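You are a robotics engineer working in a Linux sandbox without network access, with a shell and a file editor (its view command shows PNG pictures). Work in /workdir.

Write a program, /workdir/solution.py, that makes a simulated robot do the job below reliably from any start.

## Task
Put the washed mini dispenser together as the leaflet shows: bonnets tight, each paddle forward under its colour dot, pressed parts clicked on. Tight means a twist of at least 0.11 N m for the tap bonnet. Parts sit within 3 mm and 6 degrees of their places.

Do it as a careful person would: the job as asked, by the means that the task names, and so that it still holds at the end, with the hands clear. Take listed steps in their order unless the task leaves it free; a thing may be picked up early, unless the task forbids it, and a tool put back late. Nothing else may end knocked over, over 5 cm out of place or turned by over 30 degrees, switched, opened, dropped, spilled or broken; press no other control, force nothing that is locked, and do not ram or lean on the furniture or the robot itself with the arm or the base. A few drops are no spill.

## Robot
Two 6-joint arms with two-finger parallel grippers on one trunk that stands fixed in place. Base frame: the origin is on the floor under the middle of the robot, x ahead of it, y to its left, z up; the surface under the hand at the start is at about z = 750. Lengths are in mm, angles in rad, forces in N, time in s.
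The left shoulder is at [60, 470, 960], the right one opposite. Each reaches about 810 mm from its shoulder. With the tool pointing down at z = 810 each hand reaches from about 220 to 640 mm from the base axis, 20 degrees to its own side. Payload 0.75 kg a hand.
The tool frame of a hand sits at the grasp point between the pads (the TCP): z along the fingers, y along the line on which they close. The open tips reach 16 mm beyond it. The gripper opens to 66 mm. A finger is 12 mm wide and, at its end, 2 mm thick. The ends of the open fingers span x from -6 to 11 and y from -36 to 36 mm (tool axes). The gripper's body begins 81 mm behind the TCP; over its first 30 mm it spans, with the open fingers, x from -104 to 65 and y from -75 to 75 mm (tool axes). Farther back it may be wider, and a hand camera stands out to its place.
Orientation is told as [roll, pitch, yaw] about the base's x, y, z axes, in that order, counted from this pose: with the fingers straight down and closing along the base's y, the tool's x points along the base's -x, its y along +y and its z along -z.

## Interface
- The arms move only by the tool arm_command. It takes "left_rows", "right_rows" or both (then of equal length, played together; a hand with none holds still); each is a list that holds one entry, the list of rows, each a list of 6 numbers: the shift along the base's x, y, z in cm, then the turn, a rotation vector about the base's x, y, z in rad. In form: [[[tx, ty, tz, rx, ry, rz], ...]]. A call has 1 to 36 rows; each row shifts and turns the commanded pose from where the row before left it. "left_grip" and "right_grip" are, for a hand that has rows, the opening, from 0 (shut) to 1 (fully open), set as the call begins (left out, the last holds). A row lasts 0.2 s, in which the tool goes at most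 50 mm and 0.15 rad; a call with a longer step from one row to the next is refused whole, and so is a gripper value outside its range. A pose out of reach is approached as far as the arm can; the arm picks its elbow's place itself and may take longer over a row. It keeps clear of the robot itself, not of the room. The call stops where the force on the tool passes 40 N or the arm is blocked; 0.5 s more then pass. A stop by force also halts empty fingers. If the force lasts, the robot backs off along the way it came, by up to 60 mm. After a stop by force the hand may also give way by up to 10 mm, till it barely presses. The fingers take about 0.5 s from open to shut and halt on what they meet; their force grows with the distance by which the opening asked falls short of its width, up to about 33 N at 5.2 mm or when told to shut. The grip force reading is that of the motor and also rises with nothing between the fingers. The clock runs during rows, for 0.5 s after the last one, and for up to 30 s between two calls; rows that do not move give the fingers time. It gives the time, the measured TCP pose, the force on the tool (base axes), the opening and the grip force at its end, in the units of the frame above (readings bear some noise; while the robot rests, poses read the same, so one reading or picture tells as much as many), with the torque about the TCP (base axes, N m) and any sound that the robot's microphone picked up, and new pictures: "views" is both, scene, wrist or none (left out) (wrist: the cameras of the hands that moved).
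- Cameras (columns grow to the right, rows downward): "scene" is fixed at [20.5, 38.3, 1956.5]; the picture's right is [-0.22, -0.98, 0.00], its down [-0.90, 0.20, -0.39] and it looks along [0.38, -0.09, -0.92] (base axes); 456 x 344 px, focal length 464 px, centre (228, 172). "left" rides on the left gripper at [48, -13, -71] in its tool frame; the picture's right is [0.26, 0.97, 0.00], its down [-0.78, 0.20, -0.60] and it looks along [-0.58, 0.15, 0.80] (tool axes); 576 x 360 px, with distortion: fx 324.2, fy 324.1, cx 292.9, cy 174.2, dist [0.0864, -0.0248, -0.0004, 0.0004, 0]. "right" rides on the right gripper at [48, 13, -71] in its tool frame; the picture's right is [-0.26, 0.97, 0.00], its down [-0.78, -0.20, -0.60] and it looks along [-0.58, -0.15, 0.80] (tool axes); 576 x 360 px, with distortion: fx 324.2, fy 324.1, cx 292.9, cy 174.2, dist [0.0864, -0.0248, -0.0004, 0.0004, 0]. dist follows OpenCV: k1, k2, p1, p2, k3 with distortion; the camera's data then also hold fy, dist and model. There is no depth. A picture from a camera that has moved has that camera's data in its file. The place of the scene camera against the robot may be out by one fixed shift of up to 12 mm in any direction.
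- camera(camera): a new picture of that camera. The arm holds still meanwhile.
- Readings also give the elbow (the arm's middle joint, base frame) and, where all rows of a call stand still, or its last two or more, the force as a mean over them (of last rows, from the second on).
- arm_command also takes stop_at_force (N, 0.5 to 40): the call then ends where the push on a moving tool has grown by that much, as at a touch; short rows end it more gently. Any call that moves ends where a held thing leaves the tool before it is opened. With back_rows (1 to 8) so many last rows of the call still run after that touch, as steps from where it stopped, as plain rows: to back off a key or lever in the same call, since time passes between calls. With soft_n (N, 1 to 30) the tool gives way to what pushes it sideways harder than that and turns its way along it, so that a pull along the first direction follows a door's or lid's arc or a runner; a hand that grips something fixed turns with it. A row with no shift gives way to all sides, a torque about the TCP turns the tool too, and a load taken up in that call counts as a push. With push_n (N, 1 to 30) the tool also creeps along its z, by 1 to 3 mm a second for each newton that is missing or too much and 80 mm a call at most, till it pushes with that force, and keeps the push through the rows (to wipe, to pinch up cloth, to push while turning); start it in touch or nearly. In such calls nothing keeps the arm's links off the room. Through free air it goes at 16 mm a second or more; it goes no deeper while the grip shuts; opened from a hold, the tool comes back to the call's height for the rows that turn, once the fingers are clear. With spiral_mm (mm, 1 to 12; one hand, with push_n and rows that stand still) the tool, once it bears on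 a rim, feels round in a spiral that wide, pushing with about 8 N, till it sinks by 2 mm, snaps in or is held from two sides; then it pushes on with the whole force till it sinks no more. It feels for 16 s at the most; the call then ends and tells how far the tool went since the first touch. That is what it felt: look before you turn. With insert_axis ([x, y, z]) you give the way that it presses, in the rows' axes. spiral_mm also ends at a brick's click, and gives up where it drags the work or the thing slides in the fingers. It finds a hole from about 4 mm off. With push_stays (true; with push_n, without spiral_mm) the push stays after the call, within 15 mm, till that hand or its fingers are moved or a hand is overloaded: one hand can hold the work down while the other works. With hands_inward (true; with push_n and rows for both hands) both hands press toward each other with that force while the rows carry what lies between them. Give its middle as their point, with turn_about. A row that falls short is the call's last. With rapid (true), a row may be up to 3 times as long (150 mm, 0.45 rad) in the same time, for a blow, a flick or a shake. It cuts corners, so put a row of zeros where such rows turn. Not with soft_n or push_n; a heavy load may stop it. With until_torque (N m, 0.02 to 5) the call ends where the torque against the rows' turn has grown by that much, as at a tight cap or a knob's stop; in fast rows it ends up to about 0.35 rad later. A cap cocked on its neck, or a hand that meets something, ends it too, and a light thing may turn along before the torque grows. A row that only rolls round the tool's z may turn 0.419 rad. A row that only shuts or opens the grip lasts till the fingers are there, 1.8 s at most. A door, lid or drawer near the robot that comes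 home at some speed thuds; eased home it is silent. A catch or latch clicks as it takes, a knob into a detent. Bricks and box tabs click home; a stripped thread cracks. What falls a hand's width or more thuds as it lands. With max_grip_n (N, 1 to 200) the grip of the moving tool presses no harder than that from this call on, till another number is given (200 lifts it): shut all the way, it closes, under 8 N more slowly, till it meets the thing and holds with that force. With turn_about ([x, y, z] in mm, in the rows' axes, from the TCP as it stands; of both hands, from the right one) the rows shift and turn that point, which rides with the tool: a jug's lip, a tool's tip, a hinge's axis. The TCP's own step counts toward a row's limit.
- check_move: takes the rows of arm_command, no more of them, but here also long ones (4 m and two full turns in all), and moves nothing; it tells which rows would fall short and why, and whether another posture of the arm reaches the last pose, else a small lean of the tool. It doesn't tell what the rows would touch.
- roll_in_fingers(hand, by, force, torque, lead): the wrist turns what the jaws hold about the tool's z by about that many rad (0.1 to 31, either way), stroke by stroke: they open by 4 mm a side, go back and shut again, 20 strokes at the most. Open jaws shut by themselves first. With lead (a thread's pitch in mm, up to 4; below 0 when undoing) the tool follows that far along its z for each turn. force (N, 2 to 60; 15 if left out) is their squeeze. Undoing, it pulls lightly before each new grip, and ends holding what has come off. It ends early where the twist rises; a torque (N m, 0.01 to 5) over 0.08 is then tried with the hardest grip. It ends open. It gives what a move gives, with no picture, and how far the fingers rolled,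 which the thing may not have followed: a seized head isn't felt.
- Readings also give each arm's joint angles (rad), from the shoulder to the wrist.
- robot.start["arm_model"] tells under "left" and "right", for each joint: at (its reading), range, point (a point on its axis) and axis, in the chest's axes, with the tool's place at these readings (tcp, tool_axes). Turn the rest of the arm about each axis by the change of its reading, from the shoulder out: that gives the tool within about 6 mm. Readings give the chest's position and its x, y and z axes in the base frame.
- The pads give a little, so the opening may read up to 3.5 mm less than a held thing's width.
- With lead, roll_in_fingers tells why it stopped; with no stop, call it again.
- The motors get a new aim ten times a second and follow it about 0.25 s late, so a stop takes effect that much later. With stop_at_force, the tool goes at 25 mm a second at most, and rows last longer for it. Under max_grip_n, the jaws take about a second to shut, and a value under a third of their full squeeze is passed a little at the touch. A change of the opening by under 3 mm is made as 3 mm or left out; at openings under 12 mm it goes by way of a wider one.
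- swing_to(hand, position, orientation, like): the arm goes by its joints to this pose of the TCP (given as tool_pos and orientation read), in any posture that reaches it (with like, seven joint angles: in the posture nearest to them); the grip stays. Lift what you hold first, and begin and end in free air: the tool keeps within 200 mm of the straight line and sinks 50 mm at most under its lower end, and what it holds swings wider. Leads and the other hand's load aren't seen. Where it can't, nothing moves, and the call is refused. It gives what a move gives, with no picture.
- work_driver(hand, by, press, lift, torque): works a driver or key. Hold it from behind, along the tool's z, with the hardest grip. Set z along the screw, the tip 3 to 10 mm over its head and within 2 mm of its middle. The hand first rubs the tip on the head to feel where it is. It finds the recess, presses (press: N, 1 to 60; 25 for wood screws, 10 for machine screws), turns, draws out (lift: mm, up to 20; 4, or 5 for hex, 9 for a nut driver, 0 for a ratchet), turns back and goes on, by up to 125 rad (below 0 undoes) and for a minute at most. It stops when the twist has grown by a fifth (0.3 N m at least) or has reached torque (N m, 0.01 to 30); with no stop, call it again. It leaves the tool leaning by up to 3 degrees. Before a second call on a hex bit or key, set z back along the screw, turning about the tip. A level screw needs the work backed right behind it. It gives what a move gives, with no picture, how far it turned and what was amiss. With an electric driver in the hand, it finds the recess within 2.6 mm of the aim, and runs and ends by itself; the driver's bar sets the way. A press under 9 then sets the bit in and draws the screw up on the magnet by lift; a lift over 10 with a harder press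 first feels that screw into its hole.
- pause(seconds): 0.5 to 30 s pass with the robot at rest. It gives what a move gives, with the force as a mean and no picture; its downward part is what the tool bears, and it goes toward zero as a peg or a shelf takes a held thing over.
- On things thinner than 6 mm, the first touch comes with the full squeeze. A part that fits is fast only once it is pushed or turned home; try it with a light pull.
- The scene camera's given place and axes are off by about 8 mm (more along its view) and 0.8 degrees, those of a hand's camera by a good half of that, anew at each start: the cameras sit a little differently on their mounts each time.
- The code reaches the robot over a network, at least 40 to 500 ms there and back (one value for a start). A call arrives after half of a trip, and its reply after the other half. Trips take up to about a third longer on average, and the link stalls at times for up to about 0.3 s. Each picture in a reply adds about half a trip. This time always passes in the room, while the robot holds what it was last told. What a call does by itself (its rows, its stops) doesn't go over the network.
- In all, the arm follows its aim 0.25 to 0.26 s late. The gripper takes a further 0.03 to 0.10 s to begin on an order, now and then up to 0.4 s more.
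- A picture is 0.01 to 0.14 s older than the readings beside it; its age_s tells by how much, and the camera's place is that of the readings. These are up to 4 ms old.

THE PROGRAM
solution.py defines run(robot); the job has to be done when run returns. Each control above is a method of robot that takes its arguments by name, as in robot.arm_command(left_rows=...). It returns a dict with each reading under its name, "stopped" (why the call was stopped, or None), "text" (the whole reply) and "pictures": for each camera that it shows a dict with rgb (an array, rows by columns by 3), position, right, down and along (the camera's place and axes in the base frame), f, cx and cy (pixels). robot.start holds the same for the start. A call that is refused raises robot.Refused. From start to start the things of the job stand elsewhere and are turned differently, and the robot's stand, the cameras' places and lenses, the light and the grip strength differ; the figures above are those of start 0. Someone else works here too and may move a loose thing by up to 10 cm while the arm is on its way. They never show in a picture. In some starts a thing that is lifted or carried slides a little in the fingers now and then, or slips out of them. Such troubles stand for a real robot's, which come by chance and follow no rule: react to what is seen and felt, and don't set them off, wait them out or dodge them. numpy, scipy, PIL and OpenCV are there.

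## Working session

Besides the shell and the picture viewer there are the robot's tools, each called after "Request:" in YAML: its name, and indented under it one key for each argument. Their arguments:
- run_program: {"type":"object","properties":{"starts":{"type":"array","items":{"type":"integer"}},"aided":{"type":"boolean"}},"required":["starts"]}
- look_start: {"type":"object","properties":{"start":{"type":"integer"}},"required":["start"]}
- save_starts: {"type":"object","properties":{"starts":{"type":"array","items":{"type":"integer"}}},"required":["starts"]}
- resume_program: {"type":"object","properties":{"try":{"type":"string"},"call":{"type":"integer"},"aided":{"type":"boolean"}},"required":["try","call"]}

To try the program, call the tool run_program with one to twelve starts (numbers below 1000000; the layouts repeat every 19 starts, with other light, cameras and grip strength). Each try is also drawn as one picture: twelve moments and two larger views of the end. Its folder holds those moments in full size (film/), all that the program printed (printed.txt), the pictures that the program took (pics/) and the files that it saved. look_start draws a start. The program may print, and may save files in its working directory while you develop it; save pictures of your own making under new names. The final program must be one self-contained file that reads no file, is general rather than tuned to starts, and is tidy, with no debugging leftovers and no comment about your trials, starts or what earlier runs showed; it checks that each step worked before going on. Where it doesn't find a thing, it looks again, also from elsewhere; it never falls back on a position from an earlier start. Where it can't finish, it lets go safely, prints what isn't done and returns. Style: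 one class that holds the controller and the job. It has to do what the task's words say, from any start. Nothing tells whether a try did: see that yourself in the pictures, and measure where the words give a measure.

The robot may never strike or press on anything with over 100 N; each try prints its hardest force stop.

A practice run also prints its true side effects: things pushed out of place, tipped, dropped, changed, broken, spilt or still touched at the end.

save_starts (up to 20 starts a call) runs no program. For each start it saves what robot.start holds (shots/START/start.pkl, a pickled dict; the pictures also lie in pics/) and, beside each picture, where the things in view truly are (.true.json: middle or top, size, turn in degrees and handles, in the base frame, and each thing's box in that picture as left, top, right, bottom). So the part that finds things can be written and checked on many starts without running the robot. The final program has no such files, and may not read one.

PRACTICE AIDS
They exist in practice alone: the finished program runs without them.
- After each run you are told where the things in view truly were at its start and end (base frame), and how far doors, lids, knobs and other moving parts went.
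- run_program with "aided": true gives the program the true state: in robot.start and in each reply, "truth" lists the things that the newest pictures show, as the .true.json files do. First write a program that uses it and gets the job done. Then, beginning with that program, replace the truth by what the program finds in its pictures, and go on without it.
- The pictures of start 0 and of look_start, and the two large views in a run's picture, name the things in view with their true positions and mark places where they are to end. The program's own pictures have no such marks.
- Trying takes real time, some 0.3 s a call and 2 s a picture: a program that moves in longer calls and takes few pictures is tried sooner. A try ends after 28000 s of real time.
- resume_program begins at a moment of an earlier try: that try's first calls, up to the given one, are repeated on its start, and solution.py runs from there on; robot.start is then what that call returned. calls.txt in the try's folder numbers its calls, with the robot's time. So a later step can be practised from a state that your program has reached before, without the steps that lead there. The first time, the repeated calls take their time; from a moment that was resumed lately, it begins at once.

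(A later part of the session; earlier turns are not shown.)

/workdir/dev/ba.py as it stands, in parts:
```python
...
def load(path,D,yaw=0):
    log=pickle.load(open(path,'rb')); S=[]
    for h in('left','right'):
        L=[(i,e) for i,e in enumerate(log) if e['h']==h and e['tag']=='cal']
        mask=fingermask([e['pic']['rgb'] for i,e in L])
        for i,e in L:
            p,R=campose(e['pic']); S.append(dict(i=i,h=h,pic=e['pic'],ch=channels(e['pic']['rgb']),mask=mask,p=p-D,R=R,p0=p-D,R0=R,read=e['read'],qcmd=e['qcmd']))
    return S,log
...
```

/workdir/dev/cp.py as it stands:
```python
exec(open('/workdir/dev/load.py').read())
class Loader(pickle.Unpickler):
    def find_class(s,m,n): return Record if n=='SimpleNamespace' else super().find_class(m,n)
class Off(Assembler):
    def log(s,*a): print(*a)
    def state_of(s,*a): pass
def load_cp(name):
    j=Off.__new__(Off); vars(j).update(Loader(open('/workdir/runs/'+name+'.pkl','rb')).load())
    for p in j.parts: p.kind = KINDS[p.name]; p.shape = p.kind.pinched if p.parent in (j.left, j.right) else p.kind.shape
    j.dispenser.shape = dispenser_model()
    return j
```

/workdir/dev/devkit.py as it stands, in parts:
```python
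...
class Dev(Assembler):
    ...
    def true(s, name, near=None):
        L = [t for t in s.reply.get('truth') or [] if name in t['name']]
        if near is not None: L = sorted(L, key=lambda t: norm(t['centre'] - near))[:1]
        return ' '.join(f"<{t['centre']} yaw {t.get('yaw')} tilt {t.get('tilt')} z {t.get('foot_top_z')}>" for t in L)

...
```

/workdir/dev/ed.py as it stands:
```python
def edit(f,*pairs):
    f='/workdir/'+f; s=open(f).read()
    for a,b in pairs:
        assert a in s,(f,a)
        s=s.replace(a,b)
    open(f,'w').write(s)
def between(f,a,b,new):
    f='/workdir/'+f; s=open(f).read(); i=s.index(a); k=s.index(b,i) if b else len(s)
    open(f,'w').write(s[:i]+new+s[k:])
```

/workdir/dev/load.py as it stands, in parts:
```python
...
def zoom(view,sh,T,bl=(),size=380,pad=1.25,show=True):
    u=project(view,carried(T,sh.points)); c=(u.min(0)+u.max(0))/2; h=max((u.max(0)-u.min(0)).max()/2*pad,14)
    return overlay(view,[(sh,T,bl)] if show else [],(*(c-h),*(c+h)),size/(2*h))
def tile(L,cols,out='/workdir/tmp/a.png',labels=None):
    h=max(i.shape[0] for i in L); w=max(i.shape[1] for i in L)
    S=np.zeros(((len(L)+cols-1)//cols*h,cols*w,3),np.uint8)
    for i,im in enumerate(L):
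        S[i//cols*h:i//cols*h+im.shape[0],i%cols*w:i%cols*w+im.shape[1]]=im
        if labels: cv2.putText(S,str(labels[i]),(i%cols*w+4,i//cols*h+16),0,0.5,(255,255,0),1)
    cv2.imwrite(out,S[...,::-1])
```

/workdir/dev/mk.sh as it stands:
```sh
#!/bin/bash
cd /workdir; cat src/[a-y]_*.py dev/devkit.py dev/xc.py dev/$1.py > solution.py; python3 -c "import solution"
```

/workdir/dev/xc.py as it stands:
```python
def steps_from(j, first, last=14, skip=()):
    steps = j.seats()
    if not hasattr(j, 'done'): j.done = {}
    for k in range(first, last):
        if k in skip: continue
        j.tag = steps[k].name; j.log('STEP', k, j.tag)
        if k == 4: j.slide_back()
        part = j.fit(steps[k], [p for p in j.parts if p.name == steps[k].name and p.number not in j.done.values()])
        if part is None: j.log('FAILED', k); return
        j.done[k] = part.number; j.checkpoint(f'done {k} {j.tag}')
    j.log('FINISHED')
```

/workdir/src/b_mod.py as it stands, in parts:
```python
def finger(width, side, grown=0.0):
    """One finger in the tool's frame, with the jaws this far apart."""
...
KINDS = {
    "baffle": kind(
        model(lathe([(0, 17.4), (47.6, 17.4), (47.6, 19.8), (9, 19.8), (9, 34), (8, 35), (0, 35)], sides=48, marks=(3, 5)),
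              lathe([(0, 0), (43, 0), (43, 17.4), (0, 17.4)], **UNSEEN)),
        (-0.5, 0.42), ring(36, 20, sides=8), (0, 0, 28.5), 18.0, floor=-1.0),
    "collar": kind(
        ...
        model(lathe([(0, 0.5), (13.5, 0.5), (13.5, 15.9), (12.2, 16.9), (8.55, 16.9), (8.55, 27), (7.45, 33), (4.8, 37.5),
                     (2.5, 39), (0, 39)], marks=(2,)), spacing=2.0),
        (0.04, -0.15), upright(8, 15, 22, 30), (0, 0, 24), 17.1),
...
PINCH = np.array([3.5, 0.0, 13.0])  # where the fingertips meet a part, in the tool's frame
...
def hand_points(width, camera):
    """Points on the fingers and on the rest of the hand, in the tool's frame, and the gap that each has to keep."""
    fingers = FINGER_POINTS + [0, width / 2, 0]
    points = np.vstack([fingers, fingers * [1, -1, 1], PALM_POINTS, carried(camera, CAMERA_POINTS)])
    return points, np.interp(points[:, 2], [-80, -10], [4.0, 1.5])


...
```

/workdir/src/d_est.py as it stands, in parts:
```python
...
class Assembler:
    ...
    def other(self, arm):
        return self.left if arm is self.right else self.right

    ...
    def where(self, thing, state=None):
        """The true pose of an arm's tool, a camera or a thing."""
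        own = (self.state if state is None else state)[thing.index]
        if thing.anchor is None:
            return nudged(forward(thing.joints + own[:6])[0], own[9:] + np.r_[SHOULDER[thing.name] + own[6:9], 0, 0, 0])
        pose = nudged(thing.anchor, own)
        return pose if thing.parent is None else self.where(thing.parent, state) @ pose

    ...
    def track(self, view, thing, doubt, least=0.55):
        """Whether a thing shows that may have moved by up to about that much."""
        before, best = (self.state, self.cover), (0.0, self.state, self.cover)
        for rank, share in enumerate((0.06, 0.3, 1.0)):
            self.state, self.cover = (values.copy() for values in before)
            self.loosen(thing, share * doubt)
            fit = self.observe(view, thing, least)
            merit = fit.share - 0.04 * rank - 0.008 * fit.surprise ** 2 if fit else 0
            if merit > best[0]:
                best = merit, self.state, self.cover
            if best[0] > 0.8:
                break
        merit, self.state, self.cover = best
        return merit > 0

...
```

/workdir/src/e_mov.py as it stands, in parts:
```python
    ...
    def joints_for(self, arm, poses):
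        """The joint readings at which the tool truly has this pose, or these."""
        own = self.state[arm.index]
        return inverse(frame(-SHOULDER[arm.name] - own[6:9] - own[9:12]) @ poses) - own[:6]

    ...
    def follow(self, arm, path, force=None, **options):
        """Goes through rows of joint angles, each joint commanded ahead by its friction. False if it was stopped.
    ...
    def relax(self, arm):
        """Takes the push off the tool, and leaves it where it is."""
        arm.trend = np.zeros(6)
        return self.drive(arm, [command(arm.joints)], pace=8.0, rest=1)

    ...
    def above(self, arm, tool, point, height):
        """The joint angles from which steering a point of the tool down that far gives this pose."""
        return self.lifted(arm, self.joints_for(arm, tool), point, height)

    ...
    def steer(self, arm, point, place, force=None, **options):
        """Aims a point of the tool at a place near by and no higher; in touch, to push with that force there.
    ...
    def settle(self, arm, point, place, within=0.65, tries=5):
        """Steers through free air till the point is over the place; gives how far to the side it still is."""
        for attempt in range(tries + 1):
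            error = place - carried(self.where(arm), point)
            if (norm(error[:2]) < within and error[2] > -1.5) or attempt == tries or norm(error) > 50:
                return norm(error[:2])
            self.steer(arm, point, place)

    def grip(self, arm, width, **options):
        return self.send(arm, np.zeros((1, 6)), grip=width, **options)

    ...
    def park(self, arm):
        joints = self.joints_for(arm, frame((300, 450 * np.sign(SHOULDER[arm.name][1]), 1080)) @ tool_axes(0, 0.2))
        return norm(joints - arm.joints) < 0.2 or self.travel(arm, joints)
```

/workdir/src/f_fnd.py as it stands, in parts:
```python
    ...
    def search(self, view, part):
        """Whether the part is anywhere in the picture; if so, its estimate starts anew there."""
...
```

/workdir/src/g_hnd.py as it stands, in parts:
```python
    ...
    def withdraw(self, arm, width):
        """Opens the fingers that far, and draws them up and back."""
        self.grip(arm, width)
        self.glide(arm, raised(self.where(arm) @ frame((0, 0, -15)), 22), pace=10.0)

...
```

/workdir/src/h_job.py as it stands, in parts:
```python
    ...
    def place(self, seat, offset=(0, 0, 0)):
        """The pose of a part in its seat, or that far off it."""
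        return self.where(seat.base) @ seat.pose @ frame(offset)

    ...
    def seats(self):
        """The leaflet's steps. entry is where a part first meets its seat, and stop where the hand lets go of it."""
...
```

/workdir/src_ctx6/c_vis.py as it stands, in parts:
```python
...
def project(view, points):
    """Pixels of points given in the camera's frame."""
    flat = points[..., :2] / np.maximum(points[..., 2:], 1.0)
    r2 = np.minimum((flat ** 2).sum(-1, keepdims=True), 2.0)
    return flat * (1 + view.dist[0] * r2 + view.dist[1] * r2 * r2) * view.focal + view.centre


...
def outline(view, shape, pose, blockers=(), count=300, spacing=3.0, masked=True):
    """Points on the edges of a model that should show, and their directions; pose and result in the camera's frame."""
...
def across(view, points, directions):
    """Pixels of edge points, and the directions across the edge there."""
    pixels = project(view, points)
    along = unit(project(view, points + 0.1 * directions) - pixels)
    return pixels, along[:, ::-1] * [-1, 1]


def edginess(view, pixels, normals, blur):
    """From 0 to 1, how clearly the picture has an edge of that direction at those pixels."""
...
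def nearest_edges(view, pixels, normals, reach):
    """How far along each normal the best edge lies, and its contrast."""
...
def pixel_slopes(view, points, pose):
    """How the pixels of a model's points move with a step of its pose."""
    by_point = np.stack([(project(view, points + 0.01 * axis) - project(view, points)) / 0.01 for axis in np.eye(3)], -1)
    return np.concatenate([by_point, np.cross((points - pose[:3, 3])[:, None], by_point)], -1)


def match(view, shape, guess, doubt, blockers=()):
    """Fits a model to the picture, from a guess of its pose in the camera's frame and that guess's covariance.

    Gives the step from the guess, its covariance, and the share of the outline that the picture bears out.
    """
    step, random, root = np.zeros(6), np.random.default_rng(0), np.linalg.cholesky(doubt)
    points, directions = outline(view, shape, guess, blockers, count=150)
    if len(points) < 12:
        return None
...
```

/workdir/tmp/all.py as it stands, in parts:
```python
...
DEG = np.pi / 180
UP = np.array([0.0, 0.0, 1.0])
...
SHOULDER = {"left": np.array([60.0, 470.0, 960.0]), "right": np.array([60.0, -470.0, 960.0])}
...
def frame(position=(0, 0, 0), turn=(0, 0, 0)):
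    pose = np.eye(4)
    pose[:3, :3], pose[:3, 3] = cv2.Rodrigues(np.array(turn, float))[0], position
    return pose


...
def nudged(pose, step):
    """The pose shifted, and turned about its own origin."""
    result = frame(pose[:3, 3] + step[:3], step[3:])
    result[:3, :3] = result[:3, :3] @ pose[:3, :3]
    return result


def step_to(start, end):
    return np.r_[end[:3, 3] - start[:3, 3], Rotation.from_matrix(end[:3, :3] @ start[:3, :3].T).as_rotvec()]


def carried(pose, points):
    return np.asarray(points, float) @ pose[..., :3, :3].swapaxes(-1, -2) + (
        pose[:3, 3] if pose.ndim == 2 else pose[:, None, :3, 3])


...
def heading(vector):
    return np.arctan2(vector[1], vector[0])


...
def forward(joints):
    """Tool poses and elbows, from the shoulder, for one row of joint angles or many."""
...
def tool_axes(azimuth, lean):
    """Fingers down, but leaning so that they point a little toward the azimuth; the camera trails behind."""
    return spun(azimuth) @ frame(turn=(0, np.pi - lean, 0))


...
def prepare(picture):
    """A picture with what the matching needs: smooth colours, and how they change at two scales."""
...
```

```bash
cd /workdir && grep -h "robot's body\|out of reach" runs/*/dev.txt | cut -c1-200 | head; python3 - <<'E'
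exec(open('/workdir/dev/load.py').read())
log=pickle.load(open('runs/022_start3/log.pkl','rb')); P=log['pics']
L=[]
for i in (14,15,16,19,21):
    p=P[i]; v=prepare(p['pic'])
    F=[f for f in p['fits'] if f[0]=='spike']
    L+=[zoom(v,KINDS['spike'].shape,F[0][2],size=340,pad=1.4,show=False),zoom(v,KINDS['spike'].shape,F[0][2],size=340,pad=1.4),zoom(v,KINDS['spike'].shape,F[-1][2],size=340,pad=1.4)]
L=[L[3*i+k] for k in range(3) for i in range(5)]
tile(L,5)
E
```

```text
[1 2s]    >> left hand out of reach, approached as far as the arm can: row 2 (row 2: the arm is stretched; short by 17.0 mm and 0.0 rad)
[2 5s]    >> right hand out of reach, approached as far as the arm can: row 12 (row 12: the arm would meet the other arm; short by 4.0 mm and 0.017 rad)
[1 3s]    >> left hand out of reach, approached as far as the arm can: row 4 (row 4: joint 5 at its end (1 is at the shoulder); short by 4.0 mm and 0.0 rad)
[9 30s]    >> right hand out of reach, approached as far as the arm can: row 8 (row 8: the arm would meet the other arm; short by 4.0 mm and 0.035 rad)
[11 35s]    >> right hand out of reach, approached as far as the arm can: row 10 (row 10: the arm is stretched; short by 4.0 mm and 0.035 rad)
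[13 39s]    >> right hand out of reach, approached as far as the arm can: row 1 (row 1: the arm is stretched; short by 8.0 mm and 0.07 rad)
[33 133s]    >> right hand out of reach, approached as far as the arm can: row 13 (row 13: joint 5 at its end (1 is at the shoulder); short by 3.0 mm and 0.017 rad)
[34 136s]    >> right hand out of reach, approached as far as the arm can: row 7 (row 7: joint 5 at its end (1 is at the shoulder); short by 4.0 mm and 0.017 rad)
[37 154s]    >> right hand out of reach, approached as far as the arm can: row 34 (row 34: joint 2 at its end (1 is at the shoulder); short by 4.0 mm and 0.017 rad)
[39 159s]    >> right hand out of reach, approached as far as the arm can: row 18 (row 18: joint 2, 6 at its end (1 is at the shoulder); short by 3.0 mm and 0.017 rad)
```

View /workdir/tmp/a.png

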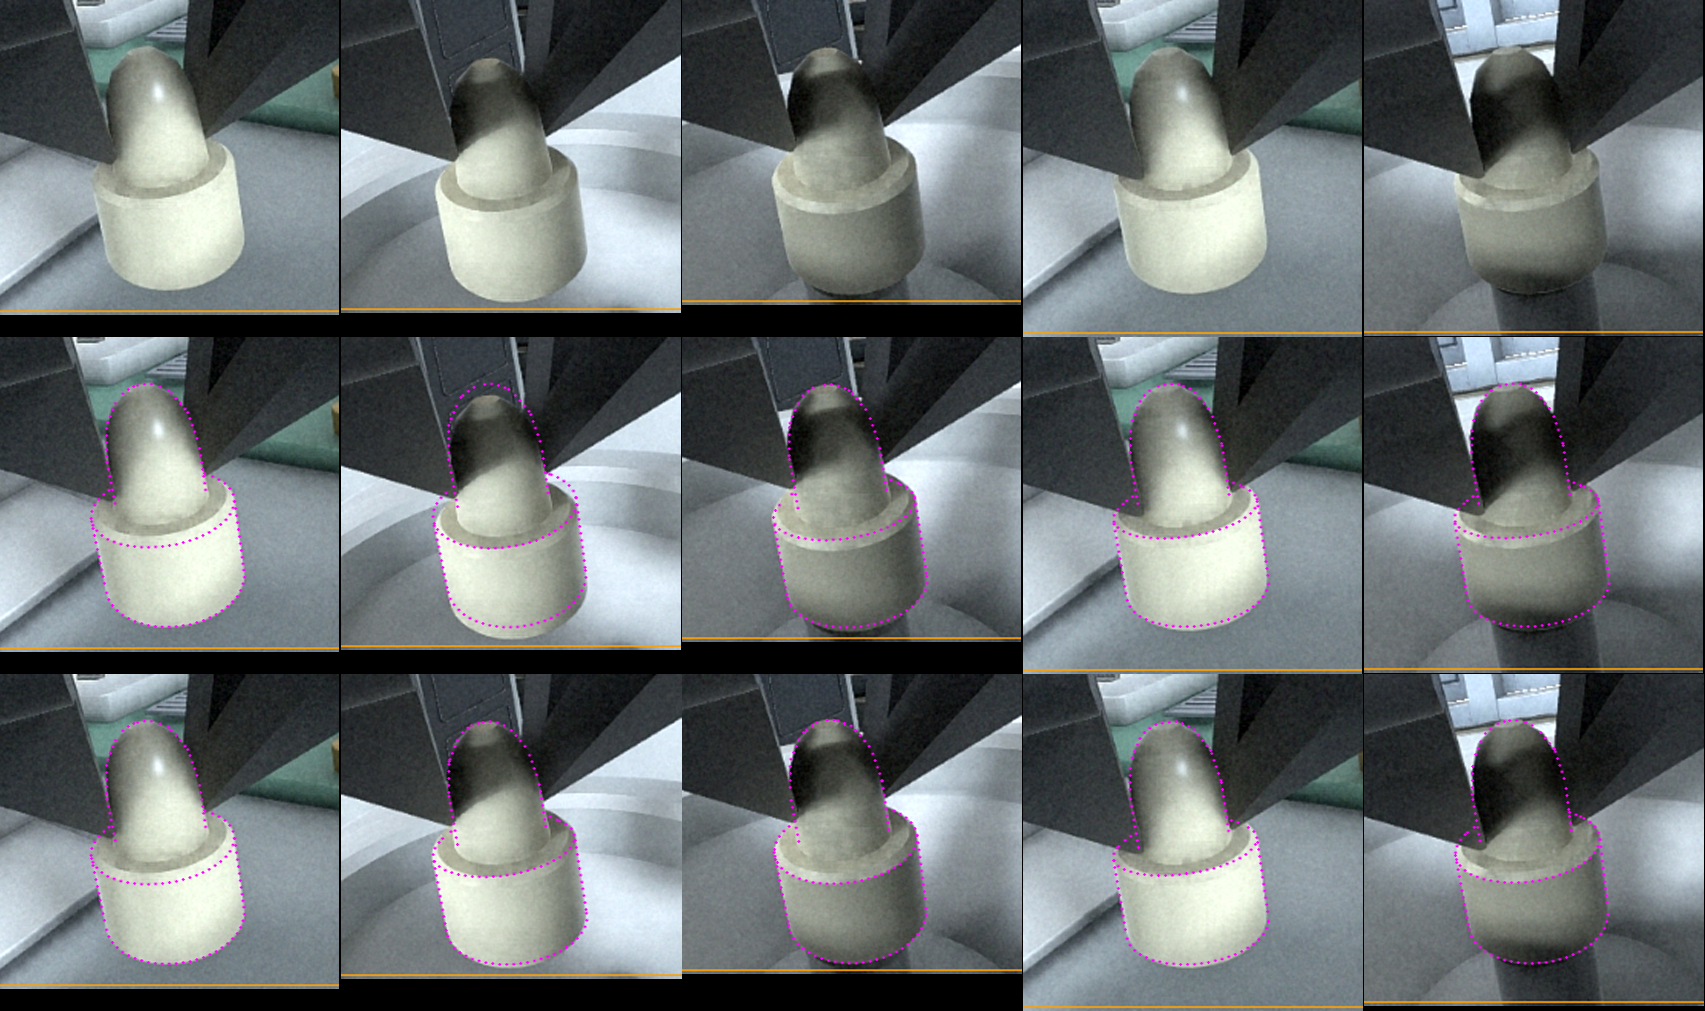

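```bash
cd /workdir && cat > dev/x12.py <<'E'

RESUME = '022_start3/cp_134'
def experiment(j):
    R = j.right; j.robot.owner = None
    part = j.parts[1]; S = j.seats()
    plan = j.plan(R, part, j.place(S[1]))
    tool = plan.tool
    j.follow(R, [j.above(R, tool, PINCH, 16)], grip=35, pace=12.0)
    j.steer(R, PINCH, carried(tool, PINCH) + 2 * UP); j.settle(R, PINCH, carried(tool, PINCH), within=1.0, tries=2)
    j.grip(R, 0, max_grip_n=200)
    for d in ((0, 1, 0), (0, -1, 0), (1, 0, 0), (-1, 0, 0)):
        d = np.array(d, float)
        j.follow(R, [j.joints_for(R, frame(6 * d) @ tool)], force=6 * d, pace=3.0); r = j.robot.camera(camera='scene'); j.reply['truth'] = r.get('truth')
        j.log('push', d, j.true('collar'), j.true('disp'))
    j.relax(R); j.withdraw(R, 40); j.park(R)
    out = []
    for y, z, lean, sw in product((-150, -50, 50), (775, 1000), (0, 25, 40), (0, -35)):
        poses = [frame((x, y, z)) @ tool_axes(heading(np.array([x, y, 0]) - SHOULDER['right']) + sw * DEG, lean * DEG) for x in np.arange(400, 90, -10)]
        here = frame(SHOULDER['right']) @ forward(R.aim)[0]
        rows = np.array([step_to(a, b) for a, b in zip([here] + poses, poses)]) * [.1, .1, .1, 1, 1, 1]
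        try:
            t = j.robot.check_move(right_rows=[rows.tolist()])['text']
        except Exception as e:
            t = repr(e)
        j.log(y, z, lean, sw, t[:330].replace('\n', ' | '))
E
dev/mk.sh x12
```

```text
(no output)
```

Request:
resume_program:
  try: "022_start3"
  call: 52
  aided: true

```text
start 3: the program ran to its end; ended at 285 s after 61 calls; force stops 1, the hardest at 40 N; side effects: none; picture: runs/023_start3/film.png
truly, at the start (base frame, mm): mini dispenser middle [466.0, -3.0, 870.0], turned -94.0 degrees; bottle collar middle [350.0, 260.0, 778.0], turned -90.0 degrees; tap plunger middle [293.0, -173.0, 780.0], turned -90.0 degrees; tap spring middle [293.0, -223.0, 763.0], turned -90.0 degrees; tap plunger middle [355.0, -173.0, 780.0], turned -90.0 degrees; tap spring middle [355.0, -223.0, 763.0], turned -90.0 degrees; drip pan middle [513.0, -285.0, 766.0], turned -90.0 degrees; drip grille middle [427.0, -285.0, 769.0], turned -90.0 degrees; tank baffle middle [510.0, 465.0, 770.0], turned 167.0 degrees; bottle spike middle [345.0, 395.0, 773.0], turned -90.0 degrees; air filter middle [401.0, 386.0, 764.0], turned -128.0 degrees; tap bonnet middle [293.0, -279.0, 767.0], turned -90.0 degrees; red paddle middle [325.0, -337.0, 764.0], turned -90.0 degrees; tap bonnet middle [355.0, -279.0, 767.0], turned -90.0 degrees; blue paddle middle [325.0, -397.0, 764.0], turned -90.0 degrees; parts tray middle [405.0, -285.0, 756.0], turned -90.0 degrees
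truly, at the end (base frame, mm): mini dispenser middle [466.0, -3.0, 870.0], turned -94.0 degrees; bottle collar middle [350.0, 260.0, 778.0], turned -90.0 degrees; tap plunger middle [293.0, -173.0, 780.0], turned -90.0 degrees; tap plunger middle [355.0, -173.0, 780.0], turned -90.0 degrees; tap spring middle [355.0, -223.0, 763.0], turned -90.0 degrees; drip pan middle [513.0, -285.0, 766.0], turned -90.0 degrees; drip grille middle [427.0, -285.0, 769.0], turned -90.0 degrees; tank baffle middle [262.0, -20.0, 767.0], turned 95.0 degrees; bottle spike middle [345.0, 395.0, 773.0], turned -90.0 degrees; air filter middle [401.0, 386.0, 764.0], turned -128.0 degrees; tap bonnet middle [293.0, -279.0, 767.0], turned -90.0 degrees; red paddle middle [325.0, -337.0, 764.0], turned -90.0 degrees; tap bonnet middle [355.0, -279.0, 767.0], turned -90.0 degrees; blue paddle middle [325.0, -397.0, 764.0], turned -90.0 degrees; parts tray middle [405.0, 305.0, 756.0], turned -90.0 degrees; parts tray middle [405.0, -285.0, 756.0], turned -90.0 degrees
calls 195 pics 0 real 134
```

Request:
resume_program:
  try: "022_start3"
  call: 134
  aided: true

```text
start 3: the program ran to its end; ended at 432 s after 52 calls; force stops 0; side effects: none; picture: runs/024_start3/film.png
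truly, at the start (base frame, mm): mini dispenser middle [466.0, -3.0, 870.0], turned -94.0 degrees; bottle collar middle [350.0, 260.0, 778.0], turned -90.0 degrees; tap plunger middle [293.0, -173.0, 780.0], turned -90.0 degrees; tap spring middle [293.0, -223.0, 763.0], turned -90.0 degrees; tap plunger middle [355.0, -173.0, 780.0], turned -90.0 degrees; tap spring middle [355.0, -223.0, 763.0], turned -90.0 degrees; drip pan middle [513.0, -285.0, 766.0], turned -90.0 degrees; drip grille middle [427.0, -285.0, 769.0], turned -90.0 degrees; tank baffle middle [510.0, 465.0, 770.0], turned 167.0 degrees; bottle spike middle [345.0, 395.0, 773.0], turned -90.0 degrees; air filter middle [401.0, 386.0, 764.0], turned -128.0 degrees; tap bonnet middle [293.0, -279.0, 767.0], turned -90.0 degrees; red paddle middle [325.0, -337.0, 764.0], turned -90.0 degrees; tap bonnet middle [355.0, -279.0, 767.0], turned -90.0 degrees; blue paddle middle [325.0, -397.0, 764.0], turned -90.0 degrees; parts tray middle [405.0, -285.0, 756.0], turned -90.0 degrees
truly, at the end (base frame, mm): mini dispenser middle [467.0, -5.0, 870.0], turned -93.0 degrees; bottle collar middle [507.0, -8.0, 964.0], turned 139.0 degrees; tap plunger middle [293.0, -173.0, 780.0], turned -90.0 degrees; tap plunger middle [355.0, -173.0, 780.0], turned -90.0 degrees; drip pan middle [513.0, -285.0, 766.0], turned -90.0 degrees; drip grille middle [427.0, -285.0, 769.0], turned -90.0 degrees; bottle spike middle [345.0, 395.0, 773.0], turned -90.0 degrees; air filter middle [401.0, 386.0, 764.0], turned -128.0 degrees; tap bonnet middle [293.0, -279.0, 767.0], turned -90.0 degrees; red paddle middle [325.0, -337.0, 764.0], turned -90.0 degrees; tap bonnet middle [355.0, -279.0, 767.0], turned -90.0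 degrees; blue paddle middle [325.0, -397.0, 764.0], turned -90.0 degrees; parts tray middle [405.0, 305.0, 756.0], turned -90.0 degrees; parts tray middle [405.0, -285.0, 756.0], turned -90.0 degrees; dispenser plug middle [670.0, -625.0, 930.0], turned 180.0 degrees
truly, parts that move: blue cold water paddle turns from 0 (shut) to 20 (open) degrees: -0 at the start, -0 to -0 on the way, -0 at the end
calls 186 pics 0 real 97
```

```bash
cd /workdir && cut -c1-330 runs/024_start3/dev.txt
```

```text
[134 0s] plan right collar lean 28 here 0.3 there 1.2 q [ 0.83  0.77  0.77 -0.08  1.14  0.11]
[140 20s] push [0. 1. 0.] <[507.0, 0.0, 967.0] yaw 139.0 tilt 0 z [943.0, 992.0]> <[466.0, -1.0, 871.0] yaw -94.0 tilt 1 z [750.0, 992.0]>
[142 32s] push [ 0. -1.  0.] <[506.0, -10.0, 966.0] yaw 140.0 tilt 1 z [941.0, 991.0]> <[466.0, -4.0, 871.0] yaw -94.0 tilt 1 z [750.0, 991.0]>
[144 41s] push [1. 0. 0.] <[513.0, -6.0, 969.0] yaw 140.0 tilt 2 z [943.0, 996.0]> <[469.0, -3.0, 872.0] yaw -94.0 tilt 1 z [750.0, 994.0]>
[146 54s] push [-1.  0.  0.] <[506.0, -7.0, 965.0] yaw 139.0 tilt 1 z [940.0, 990.0]> <[467.0, -5.0, 870.0] yaw -93.0 tilt 0 z [750.0, 989.0]>
[149 65s] route 898.4278781802523 [20. 20.]
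[151 72s] -150 775 0 0 right hand would fall short: row 19, 20, 21, 22, 23, 24, 25, 26, 27, 28, 29, 30, 31 (row 19: the arm would meet the robot's body; short by 12.0 mm and 0.035 rad; no clear posture reaches the last pose from here)
[152 73s] -150 775 0 -35 right hand would fall short: row 19, 20, 21, 22, 23, 24, 25, 26, 27, 28, 29, 30, 31 (row 19: the arm would meet the robot's body; short by 3.0 mm and 0.017 rad; no clear posture reaches the last pose from here)
[153 74s] -150 775 25 0 right hand would fall short: row 17, 18, 19, 20, 21, 22, 23, 24, 25, 26, 27, 28, 29, 30, 31 (row 17: the arm would meet the robot's body; short by 4.0 mm and 0.017 rad; no clear posture reaches the last pose from here)
[154 75s] -150 775 25 -35 right hand would fall short: row 15, 16, 17, 18, 19, 20, 21, 22, 23, 24, 25, 26, 27, 28, 29, 30, 31 (row 15: the arm would meet the robot's body; short by 10.0 mm and 0.017 rad; no clear posture reaches the last pose from here)
[155 76s] -150 775 40 0 right hand would fall short: row 1, 2, 3, 4, 5, 6, 7, 8, 9, 10, 11, 12, 13, 14, 15, 16, 17, 18, 19, 20, 21, 22, 23, 24, 25, 26, 27, 28, 29, 30, 31 (row 1: the arm can't take that pose from this posture; short by 80.0 mm and 0.175 rad; no clear posture reaches the last pose from here)
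[156 77s] -150 775 40 -35 right hand would fall short: row 14, 15, 16, 17, 18, 19, 20, 21, 22, 23, 24, 25, 26, 27, 28, 29, 30, 31 (row 14: the arm would meet the robot's body; short by 10.0 mm and 0.017 rad; no clear posture reaches the last pose from here)
[157 78s] -150 1000 0 0 every row is in reach
[158 78s] -150 1000 0 -35 every row is in reach
[159 78s] -150 1000 25 0 every row is in reach
[160 79s] -150 1000 25 -35 every row is in reach
[161 79s] -150 1000 40 0 every row is in reach
[162 80s] -150 1000 40 -35 every row is in reach
[163 80s] -50 775 0 0 right hand would fall short: row 19, 20, 21, 22, 23, 24, 25, 26, 27, 28, 29, 30, 31 (row 19: the arm would meet the robot's body; short by 11.0 mm and 0.017 rad; no clear posture reaches the last pose from here)
[164 81s] -50 775 0 -35 right hand would fall short: row 19, 20, 21, 22, 23, 24, 25, 26, 27, 28, 29, 30, 31 (row 19: the arm would meet the robot's body; short by 6.0 mm and 0.017 rad; no clear posture reaches the last pose from here)
[165 82s] -50 775 25 0 right hand would fall short: row 18, 19, 20, 21, 22, 23, 24, 25, 26, 27, 28, 29, 30, 31 (row 18: the arm would meet the robot's body; short by 9.0 mm and 0.017 rad; no clear posture reaches the last pose from here)
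[166 83s] -50 775 25 -35 right hand would fall short: row 15, 16, 17, 18, 19, 20, 21, 22, 23, 24, 25, 26, 27, 28, 29, 30, 31 (row 15: the arm would meet the robot's body; short by 8.0 mm and 0.017 rad; no clear posture reaches the last pose from here)
[167 84s] -50 775 40 0 right hand would fall short: row 1, 2, 3, 4, 5, 6, 7, 8, 9, 10, 11, 14, 15, 16, 17, 18, 19, 20, 21, 22, 23, 24, 25, 26, 27, 28, 29, 30, 31 (row 1: the arm can't take that pose from this posture; short by 33.0 mm and 0.07 rad; no clear posture reaches the last pose from here)
[168 85s] -50 775 40 -35 right hand would fall short: row 14, 15, 16, 17, 18, 19, 20, 21, 22, 23, 24, 25, 26, 27, 28, 29, 30, 31 (row 14: the arm would meet the robot's body; short by 8.0 mm and 0.017 rad; no clear posture reaches the last pose from here)
[169 85s] -50 1000 0 0 every row is in reach
[170 86s] -50 1000 0 -35 every row is in reach
[171 86s] -50 1000 25 0 every row is in reach
[172 87s] -50 1000 25 -35 every row is in reach
[173 87s] -50 1000 40 0 every row is in reach
[174 88s] -50 1000 40 -35 every row is in reach
[175 89s] 50 775 0 0 right hand would fall short: row 1, 2, 3, 19, 20, 21, 22, 23, 24, 25, 26, 27, 28, 29, 30, 31 (row 1: joint 2 at its end (1 is at the shoulder); short by 20.0 mm and 0.035 rad; no clear posture reaches the last pose from here)
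[176 89s] 50 775 0 -35 right hand would fall short: row 1, 2, 3, 19, 20, 21, 22, 23, 24, 25, 26, 27, 28, 29, 30, 31 (row 1: joint 2 at its end (1 is at the shoulder); short by 21.0 mm and 0.017 rad; no clear posture reaches the last pose from here)
[177 90s] 50 775 25 0 right hand would fall short: row 18, 19, 20, 21, 22, 23, 24, 25, 26, 27, 28, 29, 30, 31 (row 18: the arm would meet the robot's body; short by 8.0 mm and 0.017 rad; no clear posture reaches the last pose from here)
[178 91s] 50 775 25 -35 right hand would fall short: row 15, 16, 17, 18, 19, 20, 21, 22, 23, 24, 25, 26, 27, 28, 29, 30, 31 (row 15: the arm would meet the robot's body; short by 6.0 mm and 0.017 rad; no clear posture reaches the last pose from here)
[179 93s] 50 775 40 0 right hand would fall short: row 15, 16, 17, 18, 19, 20, 21, 22, 23, 24, 25, 26, 27, 28, 29, 30, 31 (row 15: the arm would meet the robot's body; short by 11.0 mm and 0.017 rad; no clear posture reaches the last pose from here)
[180 94s] 50 775 40 -35 right hand would fall short: row 14, 15, 16, 17, 18, 19, 20, 21, 22, 23, 24, 25, 26, 27, 28, 29, 30, 31 (row 14: the arm would meet the robot's body; short by 5.0 mm and 0.0 rad; no clear posture reaches the last pose from here)
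[181 94s] 50 1000 0 0 right hand would fall short: row 1, 2, 3, 4, 5, 6, 7, 8, 9, 10, 11, 12, 13, 14 (row 1: the arm is stretched; short by 71.0 mm and 0.122 rad; another posture of the arm reaches the last pose)
[182 95s] 50 1000 0 -35 right hand would fall short: row 1, 2, 3, 4, 5, 6, 7, 8, 9, 10, 11, 12, 13, 14 (row 1: the arm is stretched; short by 72.0 mm and 0.052 rad; another posture of the arm reaches the last pose)
[183 96s] 50 1000 25 0 every row is in reach
[184 96s] 50 1000 25 -35 every row is in reach
[185 97s] 50 1000 40 0 every row is in reach
[186 97s] 50 1000 40 -35 every row is in reach
```

```bash
cd /workdir && cat > dev/b1.py <<'E'
exec(open('/workdir/dev/cp.py').read())
import re
j=load_cp('022_start3/cp_134'); R=j.right; D=[]
for l in open('runs/024_start3/dev.txt'):
    m=re.search(r'\] (-?\d+) (\d+) (\d+) (-?\d+) .*\(row (\d+): the arm would meet the robot.s body; short by ([\d.]+)',l)
    if m:
        y,z,lean,sw,row,short=map(float,m.groups()); x=400-10*(row-1)+short
        D.append(frame((x,y,z))@tool_axes(heading(np.array([x,y,0])-SHOULDER['right'])+sw*DEG,lean*DEG))
pts,gaps=hand_points(40,R.camera.anchor)
for top in range(800,1000,15):
    xs=np.array([(lambda p:np.where(p[:,2]<top,p[:,0],np.hypot(0,0)+p[:,0]+(p[:,2]-top)).min())(carried(T,pts)) for T in D]); print(top,xs.round(),xs.std().round(1))
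E
python3 dev/b1.py
```

```text
800 [192. 192. 186. 199. 179. 190. 193. 183. 199. 179. 184. 199. 193. 178.] 7.3
815 [183. 185. 171. 184. 179. 182. 185. 168. 184. 179. 169. 184. 178. 177.] 5.7
830 [178. 179. 156. 177. 178. 177. 182. 153. 177. 172. 154. 177. 173. 167.] 9.6
845 [164. 165. 149. 177. 169. 162. 169. 146. 177. 163. 147. 174. 167. 158.] 9.9
860 [153. 157. 145. 177. 169. 151. 161. 143. 171. 163. 145. 166. 167. 158.] 10.2
875 [153. 157. 144. 176. 163. 151. 161. 142. 170. 163. 144. 165. 167. 158.] 10.0
890 [153. 157. 144. 176. 151. 151. 161. 142. 170. 152. 144. 165. 167. 152.] 10.1
905 [153. 157. 144. 176. 139. 151. 161. 142. 170. 141. 144. 165. 167. 142.] 12.0
920 [153. 157. 144. 172. 126. 151. 161. 142. 170. 129. 144. 165. 167. 131.] 14.9
935 [153. 157. 144. 166. 123. 151. 161. 142. 166. 126. 144. 165. 167. 127.] 15.2
950 [153. 157. 144. 160. 123. 151. 161. 142. 161. 126. 144. 161. 167. 127.] 14.1
965 [153. 157. 144. 154. 123. 151. 161. 142. 155. 126. 144. 156. 167. 127.] 13.2
980 [153. 157. 144. 154. 123. 151. 161. 142. 155. 126. 144. 156. 167. 127.] 13.2
995 [153. 157. 144. 154. 123. 151. 161. 142. 155. 126. 144. 156. 167. 127.] 13.2
```

```bash
cd /workdir && python3 - <<'E'
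exec(open('dev/ed.py').read())
between('src/c_vis.py','def match(',None,'''def refine(view, shape, guess, doubt, blockers, step, reaches):
    """Draws a model's outline onto the edges near it; see match."""
    for reach in reaches:
        pose = nudged(guess, step)
        points, directions = outline(view, shape, pose, blockers)
        if len(points) < 12:
            return None
        pixels, normals = across(view, points, directions)
        gap, contrast = nearest_edges(view, pixels, normals, reach)
        rows = np.einsum("ni,nij->nj", normals, pixel_slopes(view, points, pose))
        trust = contrast ** 2 / (contrast ** 2 + 0.04 ** 2) * min(1.0, 60 / len(points)) / 0.6 ** 2
        target = gap + rows @ step
        for _ in range(4):
            weight = trust / (1 + ((target - rows @ step) / (0.3 * reach)) ** 2)
            cover = inv(inv(doubt) + rows.T @ (rows * weight[:, None]))
            step = cover @ rows.T @ (weight * target)
    share, surprise = np.mean((np.abs(target - rows @ step) < 1.0) & (contrast > 0.02)), np.sqrt(step @ inv(doubt) @ step)
    return Record(step=step, cover=cover, rows=rows, count=len(points), share=share, surprise=surprise,
                  merit=share - 0.008 * surprise ** 2)


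def match(view, shape, guess, doubt, blockers=()):
    """Fits a model to the picture, from a guess of its pose in the camera's frame and that guess's covariance.

    Gives the step from the guess, its covariance, and the share of the outline that the picture bears out.
    """
    step, random, root = np.zeros(6), np.random.default_rng(0), np.linalg.cholesky(doubt)
    points, directions = outline(view, shape, guess, blockers, count=150)
    if len(points) < 12:
        return None
    pixels, normals = across(view, points, directions)
    moves = pixel_slopes(view, points, guess) @ root
    spread, tries = np.sqrt(np.median((moves ** 2).sum((1, 2)))), np.zeros((1, 6))
    for width in (w for w in (1.3, 0.5, 0.25, 0.12, 0.06) if w * spread > 0.7):
        tries = np.vstack([tries, tries[random.integers(len(tries), size=1500)] + width * random.normal(size=(1500, 6))])
        places = pixels + (tries @ moves.reshape(-1, 6).T).reshape(len(tries), -1, 2)
        merit = edginess(view, places, normals, 2.5 if width * spread > 3 else 1.2).mean(1)
        tries = tries[np.argsort(0.004 * (tries ** 2).sum(1) - merit)[:12]]
        step = root @ tries[0]
    fit = refine(view, shape, guess, doubt, blockers, step, (4.0, 3.0, 2.0, 1.5))
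    if fit is None or not 0.45 < fit.share < 0.88:
        return fit
    # It may have caught the wrong one of two close edges: try again along the ways that move the outline least.
    _, effects, ways = np.linalg.svd(fit.rows @ root / np.sqrt(fit.count), full_matrices=False)
    jumps = [root @ way * min(size / effect, 2.5) * side for way, effect in list(zip(ways[effects > 0.4], effects))[-2:]
             for size, side in product((1.5, 3.0), (1, -1))]
    fits = [refine(view, shape, guess, doubt, blockers, fit.step + jump, (2.5, 2.0, 1.5)) for jump in jumps]
    return max([fit, *filter(None, fits)], key=lambda other: other.merit + 0.02 * (other is fit))
''')
edit('src/d_est.py',("merit = fit.share - 0.04 * rank - 0.008 * fit.surprise ** 2 if fit else 0","merit = fit.merit - 0.04 * rank if fit else 0"))
edit('src/b_mod.py',("(2.5, 39), (0, 39)], marks=(2,))","(2.5, 39), (0, 39)], marks=(2, 3, 4))"))
E
cat > dev/t13.py <<'E'
# re-match logged pictures of a part from a perturbed guess
exec(open('/workdir/dev/load.py').read())
log=pickle.load(open(f'runs/{sys.argv[1]}/log.pkl','rb')); name=sys.argv[2]; rng=np.random.default_rng(1)
for i,p in enumerate(log['pics']):
    F=[f for f in p['fits'] if f[0]==name and f[1]]
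    if not F: continue
    T=F[-1][2]; v=prepare(p['pic']); into=inv(p['cam'])@p['tool']
    for side in (1,-1):
        c=carried(into,finger(p['width'],side,0.8).faces).reshape(-1,3); cv2.fillConvexPoly(v.free,cv2.convexHull(project(v,c[c[:,2]>3]).astype(np.int32)),0)
    held=p['width']<45
    if not held: continue
    ax=np.kron(np.eye(2),into[:3,:3]); sd=np.r_[1.5,.3,1.5,np.array([1,3,1])*DEG]; doubt=ax@np.diag(sd**2)@ax.T
    tr=[t for t in p['truth'] or [] if name in t['name']]; out=[]; t0=time.time()
    for k in range(4):
        g=nudged(T,ax@(sd*rng.normal(size=6))*(k>0)); f=match(v,KINDS[name].pinched,g,doubt)
        W=p['cam']@nudged(g,f.step); out.append(f"{f.share:.2f} tilt {np.arccos(W[2,2])/DEG:4.1f} z {W[2,3]:.1f}")
    print(i,*out,sep=' | ',end=' '); print('true',[(t['tilt'],t['foot_top_z']) for t in tr],f'{(time.time()-t0)/4:.2f}s')
E
python3 dev/t13.py 022_start3 spike; python3 dev/t13.py 022_start3 collar;  python3 dev/t13.py 021_start6 baffle
```

```text
11 | 0.88 tilt  1.0 z 786.5 | 0.87 tilt  0.9 z 786.4 | 0.87 tilt  1.0 z 786.6 | 0.85 tilt  0.9 z 786.5 true [(1, [786.0, 826.0])] 0.09s
14 | 0.85 tilt  1.6 z 791.3 | 0.86 tilt  1.5 z 791.3 | 0.85 tilt  1.4 z 791.3 | 0.84 tilt  1.5 z 791.3 true [(2, [791.0, 831.0])] 0.12s
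15 | 0.85 tilt  3.0 z 989.5 | 0.85 tilt  3.0 z 989.5 | 0.85 tilt  3.0 z 989.5 | 0.57 tilt  5.5 z 988.9 true [(3, [988.0, 1029.0])] 0.11s
16 | 0.93 tilt  8.4 z 966.9 | 0.91 tilt  8.5 z 966.9 | 0.92 tilt  8.3 z 966.9 | 0.91 tilt  8.3 z 966.9 true [(8, [965.0, 1008.0])] 0.07s
19 | 0.67 tilt  9.0 z 788.8 | 0.93 tilt  3.0 z 789.1 | 0.67 tilt  9.6 z 788.8 | 0.92 tilt  3.1 z 789.1 true [(3, [788.0, 829.0])] 0.08s
20 | 0.84 tilt  8.1 z 986.5 | 0.82 tilt  8.3 z 986.7 | 0.83 tilt  8.2 z 986.6 | 0.85 tilt  8.6 z 986.8 true [(9, [984.0, 1028.0])] 0.10s
21 | 0.89 tilt  7.8 z 965.5 | 0.88 tilt  7.7 z 965.5 | 0.91 tilt  8.1 z 965.7 | 0.86 tilt  6.9 z 965.1 true [(8, [964.0, 1006.0])] 0.08s
24 | 0.64 tilt  9.0 z 787.8 | 0.64 tilt  9.0 z 787.8 | 0.64 tilt 10.2 z 788.2 | 0.64 tilt  9.4 z 787.9 true [(2, [788.0, 828.0])] 0.10s
25 | 0.91 tilt  8.1 z 984.8 | 0.90 tilt  8.4 z 984.8 | 0.90 tilt  8.6 z 985.0 | 0.93 tilt  8.3 z 984.9 true [(9, [983.0, 1027.0])] 0.07s
26 | 0.91 tilt  7.7 z 967.6 | 0.90 tilt  8.1 z 967.9 | 0.91 tilt  8.1 z 967.9 | 0.88 tilt  8.1 z 968.0 true [(8, [965.0, 1008.0])] 0.07s
29 | 0.92 tilt  1.6 z 787.8 | 0.69 tilt  8.2 z 787.5 | 0.92 tilt  1.5 z 787.8 | 0.93 tilt  1.4 z 787.9 true [(1, [787.0, 826.0])] 0.07s
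30 | 0.63 tilt  2.8 z 981.6 | 0.91 tilt  8.8 z 982.2 | 0.66 tilt  1.6 z 981.7 | 0.63 tilt  2.5 z 981.6 true [(9, [981.0, 1024.0])] 0.09s
31 | 0.91 tilt  7.8 z 967.1 | 0.91 tilt  7.5 z 967.1 | 0.92 tilt  7.8 z 967.1 | 0.93 tilt  7.7 z 967.1 true [(8, [965.0, 1007.0])] 0.06s
34 | 0.66 tilt  8.0 z 789.3 | 0.66 tilt  7.9 z 789.5 | 0.66 tilt  8.0 z 789.3 | 0.68 tilt  8.9 z 789.3 true [(2, [789.0, 829.0])] 0.10s
35 | 0.63 tilt  2.7 z 983.0 | 0.85 tilt  6.2 z 983.2 | 0.61 tilt  3.6 z 983.0 | 0.64 tilt  2.6 z 982.9 true [(7, [982.0, 1024.0])] 0.11s
36 | 0.89 tilt  6.2 z 965.2 | 0.88 tilt  6.0 z 965.2 | 0.86 tilt  5.9 z 965.2 | 0.88 tilt  6.1 z 965.2 true [(7, [963.0, 1005.0])] 0.09s
39 | 0.70 tilt  7.9 z 787.2 | 0.67 tilt  8.2 z 787.2 | 0.88 tilt  1.3 z 787.6 | 0.64 tilt  9.3 z 787.5 true [(1, [788.0, 827.0])] 0.11s
40 | 0.61 tilt  3.1 z 985.5 | 0.60 tilt  3.3 z 985.5 | 0.61 tilt  2.8 z 985.7 | 0.57 tilt  2.4 z 985.3 true [(10, [983.0, 1027.0])] 0.10s
41 | 0.94 tilt  8.6 z 968.0 | 0.92 tilt  8.4 z 968.0 | 0.89 tilt  8.4 z 968.0 | 0.91 tilt  8.6 z 968.1 true [(9, [966.0, 1008.0])] 0.06s
1 | 0.74 tilt  0.9 z 785.0 | 0.80 tilt  0.9 z 785.0 | 0.75 tilt  0.8 z 785.0 | 0.81 tilt  0.9 z 785.0 true [(0, [786.0, 835.0])] 0.08s
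4 | 0.87 tilt  0.1 z 751.1 | 0.87 tilt  0.4 z 751.2 | 0.87 tilt  0.3 z 750.8 | 0.88 tilt  0.2 z 751.0 true [(0, [750.0, 798.0])] 0.14s
6 | 0.86 tilt  1.6 z 789.5 | 0.51 tilt  1.5 z 789.2 | 0.89 tilt  1.5 z 789.4 | 0.86 tilt  1.5 z 789.5 true [(1, [787.0, 839.0])] 0.10s
7 | 0.82 tilt  2.6 z 980.2 | 0.79 tilt  2.7 z 980.1 | 0.84 tilt  2.6 z 980.2 | 0.81 tilt  2.6 z 980.1 true [(3, [977.0, 1032.0])] 0.09s
8 | 0.82 tilt  0.4 z 959.7 | 0.83 tilt  0.4 z 959.7 | 0.83 tilt  0.4 z 959.7 | 0.83 tilt  0.4 z 959.7 true [(0, [959.0, 1008.0])] 0.09s
23 | 0.82 tilt  0.9 z 784.8 | 0.82 tilt  0.9 z 784.8 | 0.85 tilt  1.0 z 784.7 | 0.82 tilt  0.9 z 784.8 true [(0, [786.0, 821.0])] 0.10s
26 | 0.76 tilt  2.1 z 779.3 | 0.76 tilt  3.4 z 779.6 | 0.72 tilt  2.7 z 780.1 | 0.73 tilt  2.7 z 780.1 true [(1, [783.0, 819.0])] 0.11s
29 | 0.87 tilt  1.4 z 780.7 | 0.86 tilt  1.4 z 780.7 | 0.88 tilt  1.3 z 780.7 | 0.75 tilt  1.4 z 781.4 true [(1, [784.0, 821.0])] 0.10s
32 | 0.71 tilt  1.7 z 780.2 | 0.71 tilt  1.7 z 780.2 | 0.69 tilt  1.6 z 780.1 | 0.73 tilt  2.3 z 779.8 true [(1, [783.0, 819.0])] 0.11s
35 | 0.81 tilt  1.5 z 779.9 | 0.77 tilt  1.5 z 779.8 | 0.77 tilt  1.6 z 780.0 | 0.78 tilt  1.5 z 779.9 true [(0, [783.0, 818.0])] 0.11s
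38 | 0.73 tilt  2.5 z 780.9 | 0.77 tilt  1.5 z 781.0 | 0.76 tilt  1.6 z 781.0 | 0.75 tilt  2.7 z 781.1 true [(1, [783.0, 820.0])] 0.11s
41 | 0.85 tilt  0.5 z 778.7 | 0.77 tilt  0.5 z 778.9 | 0.74 tilt  2.0 z 779.1 | 0.77 tilt  0.6 z 778.9 true [(0, [782.0, 818.0])] 0.12s
```

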